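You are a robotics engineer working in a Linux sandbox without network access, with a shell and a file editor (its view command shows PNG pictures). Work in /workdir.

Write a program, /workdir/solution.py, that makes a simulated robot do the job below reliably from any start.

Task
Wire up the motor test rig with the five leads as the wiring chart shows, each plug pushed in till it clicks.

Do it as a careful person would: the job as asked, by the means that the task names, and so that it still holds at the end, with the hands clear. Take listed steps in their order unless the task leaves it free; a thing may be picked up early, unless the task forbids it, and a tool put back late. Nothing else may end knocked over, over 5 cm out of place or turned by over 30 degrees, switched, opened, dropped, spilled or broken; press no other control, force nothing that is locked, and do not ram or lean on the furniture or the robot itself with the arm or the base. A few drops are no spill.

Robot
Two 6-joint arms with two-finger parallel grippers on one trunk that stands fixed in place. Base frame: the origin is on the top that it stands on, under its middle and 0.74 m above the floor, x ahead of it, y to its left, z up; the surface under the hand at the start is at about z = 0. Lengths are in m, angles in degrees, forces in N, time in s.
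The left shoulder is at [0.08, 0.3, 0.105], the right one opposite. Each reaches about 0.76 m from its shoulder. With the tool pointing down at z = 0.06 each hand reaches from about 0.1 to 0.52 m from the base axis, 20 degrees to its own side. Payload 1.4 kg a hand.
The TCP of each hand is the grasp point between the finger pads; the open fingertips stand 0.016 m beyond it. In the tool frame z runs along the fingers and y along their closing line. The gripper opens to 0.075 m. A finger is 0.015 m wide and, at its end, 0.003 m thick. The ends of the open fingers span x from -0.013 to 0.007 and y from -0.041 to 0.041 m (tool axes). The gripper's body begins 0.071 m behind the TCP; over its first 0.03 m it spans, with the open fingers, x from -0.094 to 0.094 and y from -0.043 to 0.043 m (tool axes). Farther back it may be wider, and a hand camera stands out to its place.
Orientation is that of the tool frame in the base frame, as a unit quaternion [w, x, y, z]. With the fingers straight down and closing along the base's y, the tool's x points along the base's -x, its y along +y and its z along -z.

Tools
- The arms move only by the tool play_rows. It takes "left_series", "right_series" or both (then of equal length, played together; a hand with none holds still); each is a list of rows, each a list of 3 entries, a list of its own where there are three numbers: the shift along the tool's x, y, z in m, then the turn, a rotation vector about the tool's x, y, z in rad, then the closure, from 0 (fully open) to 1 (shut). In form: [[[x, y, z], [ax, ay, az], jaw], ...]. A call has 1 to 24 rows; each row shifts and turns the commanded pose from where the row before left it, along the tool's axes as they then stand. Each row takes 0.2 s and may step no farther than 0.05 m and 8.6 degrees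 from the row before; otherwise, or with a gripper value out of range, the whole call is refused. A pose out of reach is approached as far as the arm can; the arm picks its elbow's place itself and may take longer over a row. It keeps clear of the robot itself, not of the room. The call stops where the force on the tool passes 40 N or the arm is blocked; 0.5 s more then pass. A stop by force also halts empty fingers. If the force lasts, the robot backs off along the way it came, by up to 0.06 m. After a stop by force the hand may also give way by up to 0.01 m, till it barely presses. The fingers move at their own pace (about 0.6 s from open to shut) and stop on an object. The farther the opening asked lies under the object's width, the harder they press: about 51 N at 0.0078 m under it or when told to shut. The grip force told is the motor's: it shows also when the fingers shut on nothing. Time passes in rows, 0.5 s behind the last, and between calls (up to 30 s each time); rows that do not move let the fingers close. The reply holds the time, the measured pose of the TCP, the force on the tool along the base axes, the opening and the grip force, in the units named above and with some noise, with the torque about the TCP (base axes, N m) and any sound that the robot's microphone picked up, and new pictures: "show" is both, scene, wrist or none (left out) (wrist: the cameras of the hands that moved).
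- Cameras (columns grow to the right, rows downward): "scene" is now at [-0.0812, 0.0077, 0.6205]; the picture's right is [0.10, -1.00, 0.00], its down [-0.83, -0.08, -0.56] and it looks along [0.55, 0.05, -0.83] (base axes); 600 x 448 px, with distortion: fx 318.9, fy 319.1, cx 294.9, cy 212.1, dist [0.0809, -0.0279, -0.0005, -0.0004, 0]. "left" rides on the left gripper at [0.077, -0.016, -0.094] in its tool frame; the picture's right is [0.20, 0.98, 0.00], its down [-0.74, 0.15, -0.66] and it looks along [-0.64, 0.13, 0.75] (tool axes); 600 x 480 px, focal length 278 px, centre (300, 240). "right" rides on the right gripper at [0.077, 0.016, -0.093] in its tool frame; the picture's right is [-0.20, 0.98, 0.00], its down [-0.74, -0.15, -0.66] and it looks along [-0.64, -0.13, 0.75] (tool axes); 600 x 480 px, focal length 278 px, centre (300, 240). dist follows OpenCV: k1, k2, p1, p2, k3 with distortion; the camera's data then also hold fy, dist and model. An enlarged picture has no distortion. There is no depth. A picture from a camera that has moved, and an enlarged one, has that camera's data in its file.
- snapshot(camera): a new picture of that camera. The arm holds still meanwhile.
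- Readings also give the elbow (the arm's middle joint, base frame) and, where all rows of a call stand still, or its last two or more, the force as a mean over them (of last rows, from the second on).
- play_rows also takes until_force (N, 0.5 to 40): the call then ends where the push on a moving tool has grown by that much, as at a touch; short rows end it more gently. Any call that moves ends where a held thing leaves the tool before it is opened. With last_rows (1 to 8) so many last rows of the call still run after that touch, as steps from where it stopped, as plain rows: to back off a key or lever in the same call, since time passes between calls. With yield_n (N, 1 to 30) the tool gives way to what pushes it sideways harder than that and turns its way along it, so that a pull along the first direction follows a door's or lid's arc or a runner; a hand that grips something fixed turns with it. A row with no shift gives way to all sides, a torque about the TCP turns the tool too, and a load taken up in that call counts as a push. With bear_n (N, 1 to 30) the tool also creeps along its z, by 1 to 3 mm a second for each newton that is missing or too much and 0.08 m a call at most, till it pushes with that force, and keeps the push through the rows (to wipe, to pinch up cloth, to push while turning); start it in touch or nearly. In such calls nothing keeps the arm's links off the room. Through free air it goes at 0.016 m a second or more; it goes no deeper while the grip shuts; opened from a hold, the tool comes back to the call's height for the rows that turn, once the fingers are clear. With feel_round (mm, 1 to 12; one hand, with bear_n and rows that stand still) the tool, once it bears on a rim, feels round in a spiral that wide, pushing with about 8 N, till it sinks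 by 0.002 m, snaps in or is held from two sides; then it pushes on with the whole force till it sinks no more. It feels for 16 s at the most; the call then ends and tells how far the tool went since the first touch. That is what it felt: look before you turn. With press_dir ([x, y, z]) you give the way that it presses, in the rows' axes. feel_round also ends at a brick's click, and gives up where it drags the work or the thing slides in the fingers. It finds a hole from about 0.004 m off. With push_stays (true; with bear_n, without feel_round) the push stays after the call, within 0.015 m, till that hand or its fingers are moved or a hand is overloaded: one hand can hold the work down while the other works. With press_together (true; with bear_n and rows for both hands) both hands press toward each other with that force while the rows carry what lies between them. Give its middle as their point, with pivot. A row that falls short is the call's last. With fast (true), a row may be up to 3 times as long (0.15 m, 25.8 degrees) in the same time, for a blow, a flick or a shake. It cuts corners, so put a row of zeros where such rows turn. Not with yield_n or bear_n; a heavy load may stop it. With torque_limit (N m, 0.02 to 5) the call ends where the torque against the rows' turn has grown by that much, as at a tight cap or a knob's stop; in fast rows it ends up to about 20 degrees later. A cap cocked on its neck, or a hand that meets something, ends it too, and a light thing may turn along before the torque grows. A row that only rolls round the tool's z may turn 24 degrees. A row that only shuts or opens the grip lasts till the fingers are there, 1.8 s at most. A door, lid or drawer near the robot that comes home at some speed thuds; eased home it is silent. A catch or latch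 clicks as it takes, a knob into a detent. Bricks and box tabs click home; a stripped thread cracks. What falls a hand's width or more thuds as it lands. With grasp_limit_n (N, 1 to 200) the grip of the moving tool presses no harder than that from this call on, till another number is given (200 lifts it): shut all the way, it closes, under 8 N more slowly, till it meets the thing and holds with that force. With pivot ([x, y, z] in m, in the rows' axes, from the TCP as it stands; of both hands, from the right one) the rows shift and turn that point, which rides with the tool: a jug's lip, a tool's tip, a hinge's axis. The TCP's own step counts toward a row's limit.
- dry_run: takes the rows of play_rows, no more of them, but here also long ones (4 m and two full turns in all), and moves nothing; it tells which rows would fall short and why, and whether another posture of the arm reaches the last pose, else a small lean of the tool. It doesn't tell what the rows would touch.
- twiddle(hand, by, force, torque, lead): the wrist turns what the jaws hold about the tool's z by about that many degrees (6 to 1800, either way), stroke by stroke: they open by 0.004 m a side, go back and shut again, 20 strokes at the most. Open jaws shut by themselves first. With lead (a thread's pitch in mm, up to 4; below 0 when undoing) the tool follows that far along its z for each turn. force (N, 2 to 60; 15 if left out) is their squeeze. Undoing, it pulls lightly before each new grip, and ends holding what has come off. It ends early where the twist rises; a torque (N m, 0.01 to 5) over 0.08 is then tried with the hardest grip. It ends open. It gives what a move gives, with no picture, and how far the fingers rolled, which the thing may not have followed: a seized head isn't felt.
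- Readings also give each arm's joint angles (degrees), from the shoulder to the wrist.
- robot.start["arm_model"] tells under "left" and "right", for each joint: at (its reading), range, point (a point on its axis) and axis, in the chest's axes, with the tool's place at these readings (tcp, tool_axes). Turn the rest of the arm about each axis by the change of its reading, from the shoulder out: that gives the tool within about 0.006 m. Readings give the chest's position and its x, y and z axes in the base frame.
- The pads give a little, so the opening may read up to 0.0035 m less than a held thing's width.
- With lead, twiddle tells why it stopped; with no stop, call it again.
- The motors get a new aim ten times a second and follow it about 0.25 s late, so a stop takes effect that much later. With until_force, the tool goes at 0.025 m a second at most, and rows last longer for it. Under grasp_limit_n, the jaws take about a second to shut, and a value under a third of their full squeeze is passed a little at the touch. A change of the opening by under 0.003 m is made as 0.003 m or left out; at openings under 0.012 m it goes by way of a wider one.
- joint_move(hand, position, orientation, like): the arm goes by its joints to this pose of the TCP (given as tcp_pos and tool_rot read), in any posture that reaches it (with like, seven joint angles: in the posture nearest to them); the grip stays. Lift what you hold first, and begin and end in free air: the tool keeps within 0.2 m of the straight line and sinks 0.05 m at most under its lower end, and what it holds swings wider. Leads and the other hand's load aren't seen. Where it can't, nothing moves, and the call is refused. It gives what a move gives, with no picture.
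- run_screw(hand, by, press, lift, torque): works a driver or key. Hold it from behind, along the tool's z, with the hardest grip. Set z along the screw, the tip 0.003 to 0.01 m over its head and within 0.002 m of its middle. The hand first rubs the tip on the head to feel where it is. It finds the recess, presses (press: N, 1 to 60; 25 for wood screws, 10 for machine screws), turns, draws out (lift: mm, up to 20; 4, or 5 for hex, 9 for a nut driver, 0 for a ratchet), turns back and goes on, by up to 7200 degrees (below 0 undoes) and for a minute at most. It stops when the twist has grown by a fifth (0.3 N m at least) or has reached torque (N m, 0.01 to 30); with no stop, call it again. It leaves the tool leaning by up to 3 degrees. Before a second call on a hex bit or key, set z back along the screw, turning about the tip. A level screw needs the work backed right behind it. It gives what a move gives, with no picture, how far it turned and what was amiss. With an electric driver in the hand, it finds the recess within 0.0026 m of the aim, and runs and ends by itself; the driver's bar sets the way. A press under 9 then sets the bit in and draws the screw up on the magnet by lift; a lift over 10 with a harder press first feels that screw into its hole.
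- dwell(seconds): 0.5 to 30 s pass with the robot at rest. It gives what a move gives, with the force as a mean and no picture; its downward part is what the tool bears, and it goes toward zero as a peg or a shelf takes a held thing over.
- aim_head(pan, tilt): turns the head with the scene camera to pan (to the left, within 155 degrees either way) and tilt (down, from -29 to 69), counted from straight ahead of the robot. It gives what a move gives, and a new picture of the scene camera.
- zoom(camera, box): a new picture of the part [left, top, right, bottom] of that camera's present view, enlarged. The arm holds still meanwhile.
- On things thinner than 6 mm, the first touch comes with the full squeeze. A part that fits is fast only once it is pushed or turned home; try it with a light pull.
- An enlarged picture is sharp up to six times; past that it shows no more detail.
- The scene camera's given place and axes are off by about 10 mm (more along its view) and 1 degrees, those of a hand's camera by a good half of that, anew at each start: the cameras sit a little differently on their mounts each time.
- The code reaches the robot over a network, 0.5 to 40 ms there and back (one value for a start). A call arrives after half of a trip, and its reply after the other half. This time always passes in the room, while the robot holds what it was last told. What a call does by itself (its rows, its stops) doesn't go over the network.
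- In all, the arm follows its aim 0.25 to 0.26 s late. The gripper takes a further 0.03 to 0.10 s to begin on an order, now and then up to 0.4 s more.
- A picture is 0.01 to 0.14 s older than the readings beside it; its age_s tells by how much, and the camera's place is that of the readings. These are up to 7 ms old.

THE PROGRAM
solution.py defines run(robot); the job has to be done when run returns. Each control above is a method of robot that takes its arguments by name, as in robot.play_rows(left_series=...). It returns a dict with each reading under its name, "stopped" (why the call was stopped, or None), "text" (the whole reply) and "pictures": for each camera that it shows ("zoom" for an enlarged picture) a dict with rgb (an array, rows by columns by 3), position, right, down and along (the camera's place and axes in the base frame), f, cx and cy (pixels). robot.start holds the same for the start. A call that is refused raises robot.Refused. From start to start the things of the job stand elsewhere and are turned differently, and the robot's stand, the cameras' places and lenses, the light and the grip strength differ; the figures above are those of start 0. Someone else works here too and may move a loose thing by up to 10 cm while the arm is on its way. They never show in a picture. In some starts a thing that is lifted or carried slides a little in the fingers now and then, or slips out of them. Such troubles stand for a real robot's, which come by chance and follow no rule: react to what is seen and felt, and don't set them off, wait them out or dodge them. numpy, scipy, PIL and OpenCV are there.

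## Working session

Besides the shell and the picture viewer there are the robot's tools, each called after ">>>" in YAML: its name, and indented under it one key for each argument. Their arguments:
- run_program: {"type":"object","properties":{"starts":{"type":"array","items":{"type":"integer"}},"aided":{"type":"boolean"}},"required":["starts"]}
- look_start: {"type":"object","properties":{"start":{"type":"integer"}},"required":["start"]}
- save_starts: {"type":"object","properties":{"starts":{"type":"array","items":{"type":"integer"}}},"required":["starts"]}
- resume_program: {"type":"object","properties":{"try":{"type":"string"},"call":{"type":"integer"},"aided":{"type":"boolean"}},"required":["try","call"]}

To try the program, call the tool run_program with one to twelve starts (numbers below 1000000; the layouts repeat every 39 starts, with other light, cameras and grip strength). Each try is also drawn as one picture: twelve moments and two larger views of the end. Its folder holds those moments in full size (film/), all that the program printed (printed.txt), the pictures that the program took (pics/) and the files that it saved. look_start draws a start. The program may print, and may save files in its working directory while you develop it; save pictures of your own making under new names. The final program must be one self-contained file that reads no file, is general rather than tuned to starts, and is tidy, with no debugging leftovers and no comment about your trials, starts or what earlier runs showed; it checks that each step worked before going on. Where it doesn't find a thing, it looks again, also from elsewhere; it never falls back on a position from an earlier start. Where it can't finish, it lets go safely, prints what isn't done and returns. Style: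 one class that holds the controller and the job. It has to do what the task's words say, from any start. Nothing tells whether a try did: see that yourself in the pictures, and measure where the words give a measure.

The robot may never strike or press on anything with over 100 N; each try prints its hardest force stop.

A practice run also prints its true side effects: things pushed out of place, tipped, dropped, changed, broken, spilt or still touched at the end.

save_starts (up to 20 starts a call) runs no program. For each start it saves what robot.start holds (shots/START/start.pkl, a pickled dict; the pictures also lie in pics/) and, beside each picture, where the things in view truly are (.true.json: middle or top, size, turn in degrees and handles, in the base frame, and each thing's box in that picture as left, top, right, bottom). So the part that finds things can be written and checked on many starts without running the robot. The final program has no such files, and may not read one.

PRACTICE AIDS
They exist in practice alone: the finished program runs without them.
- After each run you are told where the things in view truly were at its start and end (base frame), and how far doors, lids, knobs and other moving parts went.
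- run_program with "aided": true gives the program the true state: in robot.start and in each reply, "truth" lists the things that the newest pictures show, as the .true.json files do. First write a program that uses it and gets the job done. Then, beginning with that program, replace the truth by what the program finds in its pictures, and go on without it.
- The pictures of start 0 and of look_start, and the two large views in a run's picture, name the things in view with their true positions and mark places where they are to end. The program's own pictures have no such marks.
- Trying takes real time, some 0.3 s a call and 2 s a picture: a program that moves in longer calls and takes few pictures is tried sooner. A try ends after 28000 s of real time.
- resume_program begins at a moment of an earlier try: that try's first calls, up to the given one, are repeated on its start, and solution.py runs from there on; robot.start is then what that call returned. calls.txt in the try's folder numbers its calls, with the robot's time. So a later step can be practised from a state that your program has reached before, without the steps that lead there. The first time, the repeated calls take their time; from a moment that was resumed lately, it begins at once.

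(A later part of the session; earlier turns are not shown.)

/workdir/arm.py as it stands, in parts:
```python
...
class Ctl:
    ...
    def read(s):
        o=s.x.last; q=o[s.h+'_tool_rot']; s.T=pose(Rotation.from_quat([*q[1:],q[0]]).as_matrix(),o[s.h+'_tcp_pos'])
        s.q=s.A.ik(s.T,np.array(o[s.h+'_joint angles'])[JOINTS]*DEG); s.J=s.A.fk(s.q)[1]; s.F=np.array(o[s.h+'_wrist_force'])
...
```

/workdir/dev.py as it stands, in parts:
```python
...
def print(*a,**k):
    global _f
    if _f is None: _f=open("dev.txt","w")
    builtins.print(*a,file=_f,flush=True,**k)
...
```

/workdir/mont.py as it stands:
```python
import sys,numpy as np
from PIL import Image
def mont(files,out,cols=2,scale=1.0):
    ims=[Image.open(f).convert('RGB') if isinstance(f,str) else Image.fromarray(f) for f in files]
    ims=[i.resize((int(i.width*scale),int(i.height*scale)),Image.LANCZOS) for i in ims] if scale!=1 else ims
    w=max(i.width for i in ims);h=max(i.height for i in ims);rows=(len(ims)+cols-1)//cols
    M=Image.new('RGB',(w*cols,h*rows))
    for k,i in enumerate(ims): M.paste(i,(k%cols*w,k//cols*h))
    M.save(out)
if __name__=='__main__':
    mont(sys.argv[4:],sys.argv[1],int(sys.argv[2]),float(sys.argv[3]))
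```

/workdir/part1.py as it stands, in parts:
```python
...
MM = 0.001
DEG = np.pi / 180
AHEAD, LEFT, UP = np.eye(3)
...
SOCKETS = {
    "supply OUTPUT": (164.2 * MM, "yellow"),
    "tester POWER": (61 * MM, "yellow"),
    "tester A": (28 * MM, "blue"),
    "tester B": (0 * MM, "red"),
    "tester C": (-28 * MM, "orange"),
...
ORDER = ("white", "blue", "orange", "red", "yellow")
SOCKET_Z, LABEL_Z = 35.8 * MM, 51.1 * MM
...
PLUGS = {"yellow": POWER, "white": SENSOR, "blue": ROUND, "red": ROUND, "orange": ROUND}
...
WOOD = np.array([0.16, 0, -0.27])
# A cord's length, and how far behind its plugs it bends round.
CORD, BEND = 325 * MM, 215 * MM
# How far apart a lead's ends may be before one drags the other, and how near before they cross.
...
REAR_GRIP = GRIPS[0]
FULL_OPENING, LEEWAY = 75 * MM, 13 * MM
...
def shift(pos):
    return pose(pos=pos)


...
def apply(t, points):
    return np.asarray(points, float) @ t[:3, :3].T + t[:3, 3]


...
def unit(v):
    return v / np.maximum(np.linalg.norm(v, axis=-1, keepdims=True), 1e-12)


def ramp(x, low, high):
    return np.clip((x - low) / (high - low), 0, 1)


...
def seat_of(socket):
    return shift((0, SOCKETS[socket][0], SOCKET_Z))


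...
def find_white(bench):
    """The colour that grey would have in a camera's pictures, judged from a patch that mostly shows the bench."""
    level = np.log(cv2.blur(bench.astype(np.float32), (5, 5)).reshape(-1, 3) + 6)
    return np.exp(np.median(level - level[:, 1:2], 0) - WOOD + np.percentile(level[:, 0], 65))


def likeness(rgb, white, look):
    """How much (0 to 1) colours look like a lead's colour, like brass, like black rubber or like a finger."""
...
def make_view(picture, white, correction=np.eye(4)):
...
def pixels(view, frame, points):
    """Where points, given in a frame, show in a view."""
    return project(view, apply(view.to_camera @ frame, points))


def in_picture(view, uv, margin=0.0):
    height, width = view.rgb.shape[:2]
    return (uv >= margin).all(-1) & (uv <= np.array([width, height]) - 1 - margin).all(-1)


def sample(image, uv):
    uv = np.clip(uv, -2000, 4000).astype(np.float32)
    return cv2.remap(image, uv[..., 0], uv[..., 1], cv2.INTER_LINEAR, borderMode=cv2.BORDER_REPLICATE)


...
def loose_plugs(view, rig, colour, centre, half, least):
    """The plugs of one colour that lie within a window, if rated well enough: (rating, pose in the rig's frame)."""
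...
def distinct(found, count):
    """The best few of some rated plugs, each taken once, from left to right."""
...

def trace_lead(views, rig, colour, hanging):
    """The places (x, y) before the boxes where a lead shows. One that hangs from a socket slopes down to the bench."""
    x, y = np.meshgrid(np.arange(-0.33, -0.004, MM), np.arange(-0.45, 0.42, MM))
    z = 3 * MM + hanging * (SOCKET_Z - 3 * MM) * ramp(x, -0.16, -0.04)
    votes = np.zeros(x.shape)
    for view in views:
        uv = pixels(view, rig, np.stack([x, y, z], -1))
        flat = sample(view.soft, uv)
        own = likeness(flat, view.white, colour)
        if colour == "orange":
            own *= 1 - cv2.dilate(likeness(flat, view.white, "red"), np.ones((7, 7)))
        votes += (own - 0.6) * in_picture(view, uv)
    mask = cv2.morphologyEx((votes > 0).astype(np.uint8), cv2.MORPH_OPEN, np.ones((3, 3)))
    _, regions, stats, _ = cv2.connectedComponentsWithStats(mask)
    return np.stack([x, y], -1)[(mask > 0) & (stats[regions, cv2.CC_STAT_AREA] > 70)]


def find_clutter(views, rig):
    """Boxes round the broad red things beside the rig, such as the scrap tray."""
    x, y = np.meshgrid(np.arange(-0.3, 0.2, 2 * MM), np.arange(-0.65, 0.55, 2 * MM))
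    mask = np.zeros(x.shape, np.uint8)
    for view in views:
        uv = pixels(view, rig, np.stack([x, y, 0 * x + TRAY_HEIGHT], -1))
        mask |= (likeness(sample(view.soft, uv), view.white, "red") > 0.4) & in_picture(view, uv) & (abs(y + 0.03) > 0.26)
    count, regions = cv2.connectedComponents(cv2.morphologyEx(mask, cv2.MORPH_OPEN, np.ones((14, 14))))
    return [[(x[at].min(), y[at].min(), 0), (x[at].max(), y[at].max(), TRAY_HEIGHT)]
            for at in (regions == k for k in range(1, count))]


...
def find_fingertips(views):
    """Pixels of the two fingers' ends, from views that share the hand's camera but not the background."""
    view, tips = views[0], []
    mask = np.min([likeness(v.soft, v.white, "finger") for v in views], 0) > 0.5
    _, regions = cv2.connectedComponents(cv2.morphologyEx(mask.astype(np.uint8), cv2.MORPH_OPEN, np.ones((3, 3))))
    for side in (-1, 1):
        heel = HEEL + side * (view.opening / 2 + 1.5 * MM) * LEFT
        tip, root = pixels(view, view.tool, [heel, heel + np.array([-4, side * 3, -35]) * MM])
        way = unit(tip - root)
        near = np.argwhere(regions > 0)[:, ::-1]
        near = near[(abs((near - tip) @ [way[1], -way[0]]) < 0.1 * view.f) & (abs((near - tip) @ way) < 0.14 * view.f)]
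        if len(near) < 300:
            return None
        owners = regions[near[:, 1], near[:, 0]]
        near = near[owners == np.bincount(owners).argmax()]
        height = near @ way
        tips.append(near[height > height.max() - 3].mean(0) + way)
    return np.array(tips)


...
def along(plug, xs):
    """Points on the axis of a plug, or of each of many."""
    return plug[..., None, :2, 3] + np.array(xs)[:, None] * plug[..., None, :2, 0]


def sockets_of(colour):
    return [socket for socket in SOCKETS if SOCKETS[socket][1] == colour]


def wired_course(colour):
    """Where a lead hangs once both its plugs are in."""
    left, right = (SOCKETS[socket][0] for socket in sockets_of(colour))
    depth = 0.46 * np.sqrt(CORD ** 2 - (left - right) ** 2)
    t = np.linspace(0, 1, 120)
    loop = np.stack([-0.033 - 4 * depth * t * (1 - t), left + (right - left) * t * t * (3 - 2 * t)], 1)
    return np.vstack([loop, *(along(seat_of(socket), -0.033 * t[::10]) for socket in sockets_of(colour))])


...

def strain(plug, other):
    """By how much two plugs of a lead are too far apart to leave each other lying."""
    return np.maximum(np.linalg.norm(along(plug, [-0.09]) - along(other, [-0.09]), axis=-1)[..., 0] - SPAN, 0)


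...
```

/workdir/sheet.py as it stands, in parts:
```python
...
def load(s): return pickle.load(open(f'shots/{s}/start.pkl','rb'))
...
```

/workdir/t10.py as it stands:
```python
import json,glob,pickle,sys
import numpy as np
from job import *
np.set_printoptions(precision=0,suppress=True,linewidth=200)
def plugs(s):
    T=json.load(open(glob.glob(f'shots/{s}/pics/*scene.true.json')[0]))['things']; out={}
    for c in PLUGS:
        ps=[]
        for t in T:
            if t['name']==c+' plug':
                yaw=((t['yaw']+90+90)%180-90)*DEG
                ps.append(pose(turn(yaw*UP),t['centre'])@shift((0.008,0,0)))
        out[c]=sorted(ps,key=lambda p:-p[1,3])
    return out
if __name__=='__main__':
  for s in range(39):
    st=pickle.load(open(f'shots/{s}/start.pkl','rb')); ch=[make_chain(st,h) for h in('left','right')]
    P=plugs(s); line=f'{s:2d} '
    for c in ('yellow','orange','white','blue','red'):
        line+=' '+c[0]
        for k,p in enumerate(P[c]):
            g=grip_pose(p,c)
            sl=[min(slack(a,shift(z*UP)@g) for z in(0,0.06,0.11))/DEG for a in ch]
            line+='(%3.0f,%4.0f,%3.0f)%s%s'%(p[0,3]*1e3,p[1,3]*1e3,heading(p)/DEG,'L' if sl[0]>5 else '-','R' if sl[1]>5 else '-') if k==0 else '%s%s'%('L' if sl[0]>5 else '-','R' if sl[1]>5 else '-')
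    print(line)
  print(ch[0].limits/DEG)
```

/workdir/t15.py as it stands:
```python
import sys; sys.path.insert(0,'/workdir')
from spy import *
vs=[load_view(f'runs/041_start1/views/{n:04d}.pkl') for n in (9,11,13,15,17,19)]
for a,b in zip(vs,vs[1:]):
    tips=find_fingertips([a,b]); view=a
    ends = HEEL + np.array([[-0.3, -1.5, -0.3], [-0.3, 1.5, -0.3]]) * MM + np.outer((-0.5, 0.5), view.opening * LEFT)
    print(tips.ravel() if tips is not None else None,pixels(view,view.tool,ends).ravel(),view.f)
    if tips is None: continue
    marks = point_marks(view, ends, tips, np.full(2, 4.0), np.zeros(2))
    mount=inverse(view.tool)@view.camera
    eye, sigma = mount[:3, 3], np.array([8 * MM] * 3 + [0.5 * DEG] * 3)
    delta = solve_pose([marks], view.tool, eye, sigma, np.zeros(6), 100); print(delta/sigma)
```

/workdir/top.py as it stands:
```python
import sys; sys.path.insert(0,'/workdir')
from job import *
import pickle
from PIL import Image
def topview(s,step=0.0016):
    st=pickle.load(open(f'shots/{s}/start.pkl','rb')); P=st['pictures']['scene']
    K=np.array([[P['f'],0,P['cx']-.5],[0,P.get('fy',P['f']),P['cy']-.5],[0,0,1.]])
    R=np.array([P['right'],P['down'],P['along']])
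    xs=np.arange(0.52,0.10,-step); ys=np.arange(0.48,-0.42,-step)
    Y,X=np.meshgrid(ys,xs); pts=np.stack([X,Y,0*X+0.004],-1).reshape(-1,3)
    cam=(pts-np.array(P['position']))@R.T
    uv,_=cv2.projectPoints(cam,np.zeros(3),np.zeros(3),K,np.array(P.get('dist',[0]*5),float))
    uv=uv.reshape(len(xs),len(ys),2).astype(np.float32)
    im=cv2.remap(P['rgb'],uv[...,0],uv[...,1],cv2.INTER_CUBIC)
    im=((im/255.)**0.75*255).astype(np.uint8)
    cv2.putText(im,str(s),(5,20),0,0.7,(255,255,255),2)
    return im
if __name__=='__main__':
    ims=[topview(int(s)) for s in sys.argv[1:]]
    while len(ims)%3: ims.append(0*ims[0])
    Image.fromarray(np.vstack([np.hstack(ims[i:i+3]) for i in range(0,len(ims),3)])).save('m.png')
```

View /workdir/m.png

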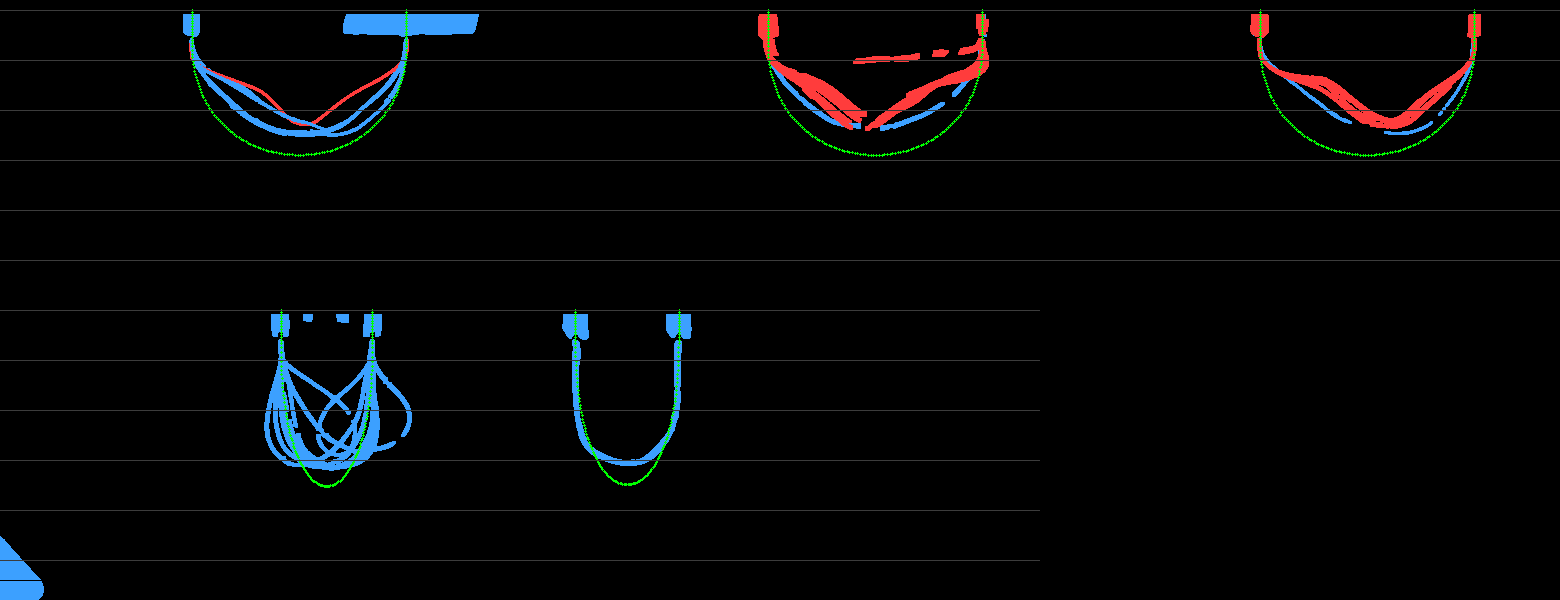

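```bash
cd /workdir; awk '($1>=214 && $1<=223)||($1>=449 && $1<=458)' runs/041_start20/dev.txt | cut -c1-200 | head -40; ls runs/041_start20/dbg | grep -E "^0(21[5-9]|22[0-3]|45[0-9])" | tr '\n' ' '; python3 mont.py m.png 4 0.6 $(ls runs/041_start20/dbg/* | grep -E "/0(21[5-9]|22[0-3]|45[0-9])_plug" | head -8)
```

```text
 214 FETCH left orange (-19,48,59°) grip -56 -1 0 to motor C
 216   go left [334.6   8.2  78.9] miss [ 5.2  0.1  7.6 -0.6 -0.9  1.3] F [ 1. -1.  0.] w 23.5
 217     plug orange 0.80 [366.7  61.3  11.8][-4.1 -5.4 61.4] in grip [-44.2  -7.8 -82.9][  0.6  23.1 178.6]
 217    sight off [-2.3  3.   4.7  7.7  0.4  0.6]
 218   go left [336.5   6.   35.8] miss [ 1.4 -1.7  6.6 -0.6 -0.5  0.1] F [0.7 1.2 3.4] w 23.5
 219     plug orange 0.86 [365.5  62.3   5.6][ 0.   0.4 60.5] in grip [-64.7  -4.5 -53.2][  0.5  30.1 178.9]
 220   go left [334.5   7.5  15.6] miss [ 5.3 -3.3 11.7 -0.7 -2.3  0. ] F [-0.4  1.   9.4] w 23.4
 221     plug orange 0.87 [364.6  62.8   4.9][ 0.   0.3 61.1] in grip [-70.5  -8.4 -40.5][   2.9   30.7 -179.3]
 222    # ['heard: pop']
 222   go left [334.2   7.6  13.4] miss [ 4.2 -0.6  4.1 -0.5 -1.5  0.2] F [-0.3 -0.2  5. ] w 23.6
 223     plug orange 0.91 [365.   64.3   5. ][-0.   1.3 58.4] in grip [-75.5  -4.6 -31.9][ -0.2  31.7 176.5]
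 449 FETCH right orange (-36,-99,-44°) grip -24 1 30 to motor C
 450   go right [335.  -58.3  78.7] miss [ 0.7  4.3 -0.5  1.5  0.  -0.5] F [-0.1 -0.4  1.3] w 23.5
 451     plug orange 0.67 [355.9 -75.   11. ][  1.1  -1.5 -41.8] in grip [  0.2  -3.4 -57.6][-1.2  1.5  3.9]
 451    sight off [-1.8  4.1  1.7  0.7  2.6  3.3]
 452   go right [336.4 -57.5  35.7] miss [ 2.1 -0.4  1.5  0.3  0.  -0.1] F [-0.3  1.1  1.3] w 23.5
 453     plug orange 0.51 [357.1 -75.9  11.8][ -0.1  -7.7 -40.3] in grip [  0.2  -0.9 -14.7][-0.3 -6.4  1.6]
 454    # ['heard: pop']
 454   go right [337.1 -59.   19.9] miss [-1.   1.1  0.4  0.3  0.6  0.2] F [0.6 0.  1. ] w 23.5
 455     plug orange 0.60 [353.8 -71.2  13.1][  0.  -10.2 -40.4] in grip [-3.9  1.4  2.1][ 0.1 -6.7 -0.3]
 457   go right [310.  -56.9  73.6] miss [ 2.7 -0.8 -5.  -0.6  0.3 -0.5] F [ 2.  -0.5 -1.3] w 10.2
 457 PLUG IN right motor C 
 457 state  real 1321
 458     plug orange 0.60 [330.5 -72.8  58.9][ -0.7  -2.4 -40.1] in grip [-2.7  0.2 -1.5][-0.   1.4  0.2]
0217_plug.jpg 0219_plug.jpg 0221_plug.jpg 0223_plug.jpg 0451_plug.jpg 0453_plug.jpg 0455_plug.jpg 0458_plug.jpg 
```

View /workdir/m.png

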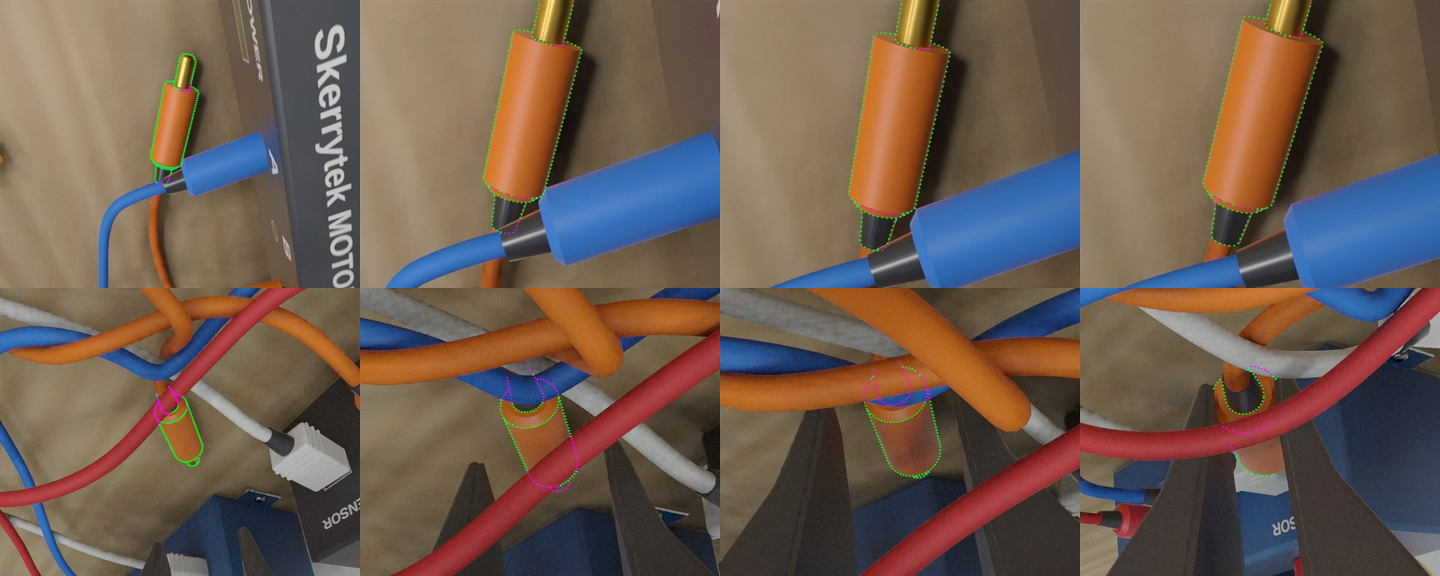

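```bash
cd /workdir; cp part1.py tmp/part1_ctx6.py; cp part2.py tmp/part2_ctx6.py
cat > t18.py <<'E'
# rig pose per layout from the start picture, corrected by the true plug places
from top import *
from t10 import plugs
out={}
for s in range(39):
    st=pickle.load(open(f'shots/{s}/start.pkl','rb')); P=dict(st['pictures']['scene'])
    K=np.array([[P['f'],0,P['cx']-.5],[0,P.get('fy',P['f']),P['cy']-.5],[0,0,1.]])
    K2=K.copy(); K2[1,1]=K2[0,0]; K2[:2]*=2
    m=cv2.initUndistortRectifyMap(K,np.array(P['dist'],float),None,K2,(1200,896),cv2.CV_32FC1)
    P.update(rgb=cv2.remap(P['rgb'],*m,cv2.INTER_CUBIC),f=K2[0,0],cx=K2[0,2]+.5,cy=K2[1,2]+.5)
    v=make_view(P,find_white(st['pictures']['scene']['rgb'][220:340,160:440]))
    x,y=np.meshgrid(np.arange(0.15,0.5,MM),np.arange(-0.4,0.4,MM),indexing='ij')
    blue=likeness(sample(v.soft,pixels(v,np.eye(4),np.stack([x,y,0*x+0.004],-1))),v.white,'blue')>0.4
    big=cv2.morphologyEx(blue.astype(np.uint8),cv2.MORPH_OPEN,np.ones((9,40)))>0
    x0=x[big].min(); row=big&(x<x0+0.012); yc=(y[row].min()+y[row].max())/2
    rig=shift((x0,yc+0.195,0))
    found={c:distinct(loose_plugs(v,rig,c,(-0.1,-0.05),0.36,1.2),2) for c in PLUGS}
    tr={c:trace_lead([v],rig,c,False) for c in PLUGS}
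    out[s]=(rig,found,tr); print(s,np.round(rig[:2,3],3),[len(found[c]) for c in PLUGS],end=' | ')
pickle.dump(out,open('tmp/layouts.pkl','wb'))
E
python3 t18.py
```

```text
0 [0. 0.] [2, 2, 2, 2, 2] | 1 [0. 0.] [2, 2, 2, 2, 2] | 2 [0. 0.] [2, 2, 2, 2, 2] | 3 [ 0. -0.] [2, 2, 2, 2, 2] | 4 [0. 0.] [2, 2, 2, 2, 2] | 5 [0. 0.] [2, 2, 2, 2, 2] | 6 [0. 0.] [2, 2, 2, 2, 2] | 7 [0. 0.] [2, 2, 2, 2, 2] | 8 [0. 0.] [2, 2, 2, 2, 2] | 9 [0. 0.] [2, 2, 2, 2, 2] | 10 [0. 0.] [2, 2, 2, 2, 2] | 11 [0. 0.] [2, 2, 2, 2, 2] | 12 [0. 0.] [2, 2, 2, 2, 2] | 13 [0. 0.] [2, 2, 2, 2, 2] | 14 [0. 0.] [2, 2, 2, 2, 2] | 15 [0. 0.] [2, 2, 2, 2, 2] | 16 [0. 0.] [2, 2, 2, 2, 2] | 17 [0. 0.] [2, 2, 2, 2, 2] | 18 [0. 0.] [2, 2, 2, 2, 2] | 19 [0. 0.] [1, 2, 2, 2, 2] | 20 [0. 0.] [2, 2, 2, 2, 2] | 21 [0. 0.] [1, 2, 2, 2, 2] | 22 [0. 0.] [2, 2, 2, 2, 2] | 23 [ 0. -0.] [2, 2, 2, 2, 2] | 24 [0. 0.] [1, 2, 2, 2, 2] | 25 [0. 0.] [2, 2, 2, 2, 2] | 26 [0. 0.] [2, 2, 2, 2, 2] | 27 [0. 0.] [2, 2, 2, 2, 2] | 28 [0. 0.] [2, 2, 2, 2, 2] | 29 [0. 0.] [2, 2, 2, 2, 2] | 30 [0. 0.] [2, 2, 2, 2, 2] | 31 [0. 0.] [2, 2, 2, 2, 2] | 32 [0. 0.] [2, 2, 2, 2, 1] | 33 [0. 0.] [2, 2, 2, 2, 2] | 34 [0. 0.] [2, 2, 2, 2, 2] | 35 [0. 0.] [2, 2, 2, 2, 2] | 36 [0. 0.] [2, 2, 2, 2, 2] | 37 [0. 0.] [2, 2, 2, 2, 2] | 38 [0. 0.] [2, 2, 2, 2, 2] | 
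```

```bash
cd /workdir; python3 - <<'E'
s=open('part1.py').read()
a=s.index('def trace_lead'); b=s.index('def find_clutter')
s=s[:a]+'''def hanging_height(x):
    """How high a cord is that hangs from a socket and slopes down to the bench."""
    return CORD_Z + (SOCKET_Z - CORD_Z) * ramp(x, -0.16, -0.04)


def trace_lead(views, rig, colour, hanging):
    """The points before the boxes where a lead shows."""
    x, y = np.meshgrid(np.arange(-0.33, -0.03 if hanging else -0.006, MM), np.arange(-0.45, 0.42, MM))
    points = np.stack([x, y, hanging_height(x) if hanging else 0 * x + CORD_Z], -1)
    votes = np.zeros(x.shape)
    for view in views:
        uv = pixels(view, rig, points)
        flat = sample(view.soft, uv)
        own = likeness(flat, view.white, colour)
        if colour == "orange":
            own *= 1 - cv2.dilate(likeness(flat, view.white, "red"), np.ones((7, 7)))
        votes += (own - 0.6) * in_picture(view, uv)
    mask = cv2.morphologyEx((votes > 0).astype(np.uint8), cv2.MORPH_OPEN, np.ones((3, 3)))
    _, regions, stats, _ = cv2.connectedComponentsWithStats(mask)
    area = stats[regions, cv2.CC_STAT_AREA]
    return points[::2, ::2][((mask > 0) & (area > 70) & (cv2.erode(mask, np.ones((24, 24))) == 0))[::2, ::2]]


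'''.replace("    area = stats[regions, cv2.CC_STAT_AREA]\n    return points[::2, ::2][((mask > 0) & (area > 70) & (cv2.erode(mask, np.ones((24, 24))) == 0))[::2, ::2]]","    return points[::2, ::2][((mask > 0) & (stats[regions, cv2.CC_STAT_AREA] > 70))[::2, ::2]]")+s[b:]
a=s.index('def wired_course'); b=s.index('def strain')
s=s[:a]+'''def stub_of(socket):
    """Points along a seated plug and the straight start of its cord."""
    return apply(seat_of(socket), np.outer(np.arange(-52, 0, 2) * MM, AHEAD))


def wired_course(colour):
    """Where a lead hangs once both its plugs are in: in a V between far sockets, in a U between near ones."""
    left, right = (SOCKETS[socket][0] for socket in sockets_of(colour))
    u = np.linspace(-1, 1, 160)
    x = -0.05 - 0.41 * np.sqrt((CORD - 0.05) ** 2 - (left - right) ** 2) * (1 - abs(u) ** (1.5 if left - right > 0.15 else 5))
    loop = np.stack([x, (left + right) / 2 + u * (left - right) / 2, hanging_height(x)], 1)
    return np.vstack([loop, *map(stub_of, sockets_of(colour))])


def finger_gap(plug, colour, points, grip=REAR_GRIP):
    """How far points of cords stay from the fingers that come down to take a plug. Higher up, these are wider."""
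    x, y, z = np.vstack([points, (1, 1, 0)]).astype(np.float32).T
    heel, axis = along(plug, [grip.heel]), grip.way * unit(plug[..., None, :2, 0])
    dx, dy = x - heel[..., 0], y - heel[..., 1]
    ahead, aside = dx * axis[..., 0] + dy * axis[..., 1], abs(dy * axis[..., 0] - dx * axis[..., 1])
    lengthwise = np.maximum(-ahead - 0.6 * z * np.tan(grip.tilt), ahead - 11 * MM - 0.6 * z * np.tan(45 * DEG - grip.tilt))
    return np.maximum(lengthwise - 2 * MM, aside - (PLUGS[colour].body[1] + LEEWAY) / 2 - 3 * MM - 0.1 * z).min(-1)


def crowding(plug, colour, points, grip=REAR_GRIP):
    """How much (0 to 1) points of cords are in the way of taking a plug."""
    return ramp(finger_gap(plug, colour, points, grip), 4 * MM, -3 * MM)


def exposure(plug, colour, course, pinning):
    """How likely (0 to 1) a lead that is yet to be wired along a course will cover a plug, or else pin its cord."""
    cord = cKDTree(course[:, :2]).query(along(plug, np.arange(-0.14, -0.03, 0.005)))[0].min(-1)
    return np.maximum(ramp(finger_gap(plug, colour, course), 10 * MM, 0), pinning * ramp(cord, 14 * MM, 4 * MM))


def must_swing(lead):
    """Whether a lead lies so far to one side that its second plug has to swing over the first one."""
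    left, right = (SOCKETS[socket][0] for socket in sockets_of(lead.colour))
    ys = [plug[1, 3] for plug in lead.plugs] or [(left + right) / 2]
    return min(ys) > left - 0.025 or max(ys) < right + 0.025


'''+s[b:]
s=s.replace("CORD, BEND = 325 * MM, 215 * MM","CORD, BEND, CORD_Z = 325 * MM, 215 * MM, 3 * MM").replace("# A cord's length, and how far behind its plugs it bends round.","# A cord's length, how far behind its plugs it bends round, and how high it lies.")
s=s.replace("near = near[(abs((near - tip) @ [way[1], -way[0]]) < 0.1 * view.f) & (abs((near - tip) @ way) < 0.14 * view.f)]","near = near[(abs((near - tip) @ [way[1], -way[0]]) < 0.2 * view.f) & (abs((near - tip) @ way) < 0.18 * view.f)]")
open('part1.py','w').write(s)
E
cat part1.py part2.py > job.py; python3 t15.py
cat > t19.py <<'E'
from job import *
import pickle
L=pickle.load(open('tmp/layouts.pkl','rb'))
tot=0
for s,(rig,found,tr) in L.items():
    leads=[Record(colour=c,plugs=found[c],trace=np.c_[tr[c],0*tr[c][:,0]+0.003][::3]) for c in ORDER]
    def parts(a,b):
        return sum(crowding(p,a.colour,b.trace) for p in a.plugs),[exposure(p,b.colour,wired_course(a.colour),1.0 if must_swing(b) else 0.3) for p in b.plugs]
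    P={(a.colour,b.colour):parts(a,b) for a,b in itertools.permutations(leads,2)}
    cost=lambda o:sum(2*P[a.colour,b.colour][0]+sum(P[a.colour,b.colour][1])+0.1*(ORDER.index(a.colour)>ORDER.index(b.colour)) for a,b in itertools.combinations(o,2))
    o=min(itertools.permutations(leads),key=cost)
    msg=[f"{b.colour[0]}{'LR'[k]}<{a.colour[0]}({b.plugs[k][0,3]*1e3:.0f},{b.plugs[k][1,3]*1e3:.0f}){e:.1f}" for a,b in itertools.combinations(o,2) for k,e in enumerate(P[a.colour,b.colour][1]) if e>0.45]
    blk=[f"{a.colour[0]}#{b.colour[0]}{P[a.colour,b.colour][0]:.1f}" for a,b in itertools.combinations(o,2) if P[a.colour,b.colour][0]>0.3]
    tot+=len(msg); print(s,''.join(l.colour[0] for l in o),'%.1f'%cost(o),*msg,*blk)
print(tot)
E
python3 t19.py
```

```text
[168.5 280.3 535.8 222.8] [142.6 243.1 470.7 186. ] 556.9
[-0.1  1.1 -1.9 -0.6 -0.2  0.5]
[168.3 280.7 536.8 222.3] [142.6 243.1 470.7 186. ] 556.9
[-0.1  1.2 -2.  -0.4 -0.2  0.3]
[168.3 280.7 536.6 222.4] [142.6 243.1 470.7 186. ] 556.9
[-0.1  1.2 -2.  -0.4 -0.2  0.3]
[168.2 280.1 537.2 222.1] [142.6 243.1 470.7 186. ] 556.9
[-0.   1.2 -2.  -0.5 -0.2  0.4]
[167.8 280.5 537.2 222.1] [142.6 243.1 470.7 186. ] 556.9
[-0.   1.2 -2.  -0.5 -0.2  0.4]
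0 wbory 3.0 bL<w(-71,-138)1.0 oR<b(-55,23)1.0 rL<o(-48,-252)1.0
1 wbory 1.1 bL<w(-62,-154)1.0
2 wbroy 1.4 bR<w(-57,-175)1.0
3 wbory 1.0 bL<w(-107,-152)1.0
4 wobry 2.0 bL<w(-36,-169)0.9 bR<o(-54,-207)1.0
5 wobry 3.1 bL<w(-89,-163)0.9 bL<o(-89,-163)1.0 rL<o(-45,-262)1.0
6 wbory 2.0 bL<w(-63,-159)1.0 oR<b(-38,16)1.0
7 wbory 1.7 bL<w(-86,-144)1.0 oR<b(-52,56)0.7
8 wbory 1.0 bL<w(-87,-174)1.0
9 wbory 1.1 bL<w(-115,-122)1.0
10 wbory 1.0 bL<w(-80,-132)1.0
11 wbory 5.0 bL<w(-95,-137)1.0 oR<w(-94,-69)1.0 oL<b(-73,-21)1.0 oR<b(-94,-69)1.0 rL<o(-33,-259)1.0
12 wbory 2.0 bL<w(-47,-155)1.0 oR<b(-78,16)1.0
13 owbry 1.2 bL<w(-124,-120)1.0
14 wbory 0.5 bL<w(-150,-137)0.5
15 wobry 2.1 bL<w(-143,-75)1.0 bR<w(-142,-128)1.0
16 wbory 1.9 bL<w(-113,-160)1.0 oR<b(-36,58)0.9
17 wbory 1.0 bL<w(-50,-143)1.0
18 bwory 2.7 oL<b(-39,27)1.0 oR<b(-50,-22)1.0
19 wbory 2.3 bR<w(-73,-162)1.0 oR<b(-45,31)1.0
20 wbory 1.7 bL<w(-40,-175)0.7 oR<b(-33,38)1.0
21 wbory 2.0 bL<w(-86,-138)1.0 bR<w(-129,-156)1.0
22 wbory 0.4
23 wbory 1.8 bL<w(-82,-170)1.0 oR<b(-40,49)0.8
24 wbory 3.4 bL<w(-124,-117)1.0 o#y1.2
25 wobry 1.4 bL<w(-129,-145)1.0
26 wbory 2.0 bL<w(-88,-137)1.0 oR<b(-41,37)1.0
27 wobry 1.1 bL<w(-140,-128)1.0
28 wbory 2.0 bL<w(-53,-168)1.0 oR<b(-63,7)1.0
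29 wbory 1.0 bL<w(-106,-150)1.0
30 wroby 1.1 r#o0.3
31 wbory 2.3 bL<w(-100,-140)1.0 o#r0.6
32 wbory 2.0 bL<w(-134,-74)1.0 bR<w(-145,-126)1.0
33 wobry 1.6 bL<w(-113,-162)0.9 bL<o(-113,-162)0.7
34 wbory 1.2 bL<w(-116,-150)1.0
35 wbory 1.2 bL<w(-93,-175)0.8
36 wbory 1.9 bL<w(-80,-141)1.0 oR<b(-47,55)0.9
37 wbory 2.0 bL<w(-88,-137)1.0 oR<b(-60,7)1.0
38 wbroy 2.4 bR<w(-80,-166)1.0 r#o0.4
62
```

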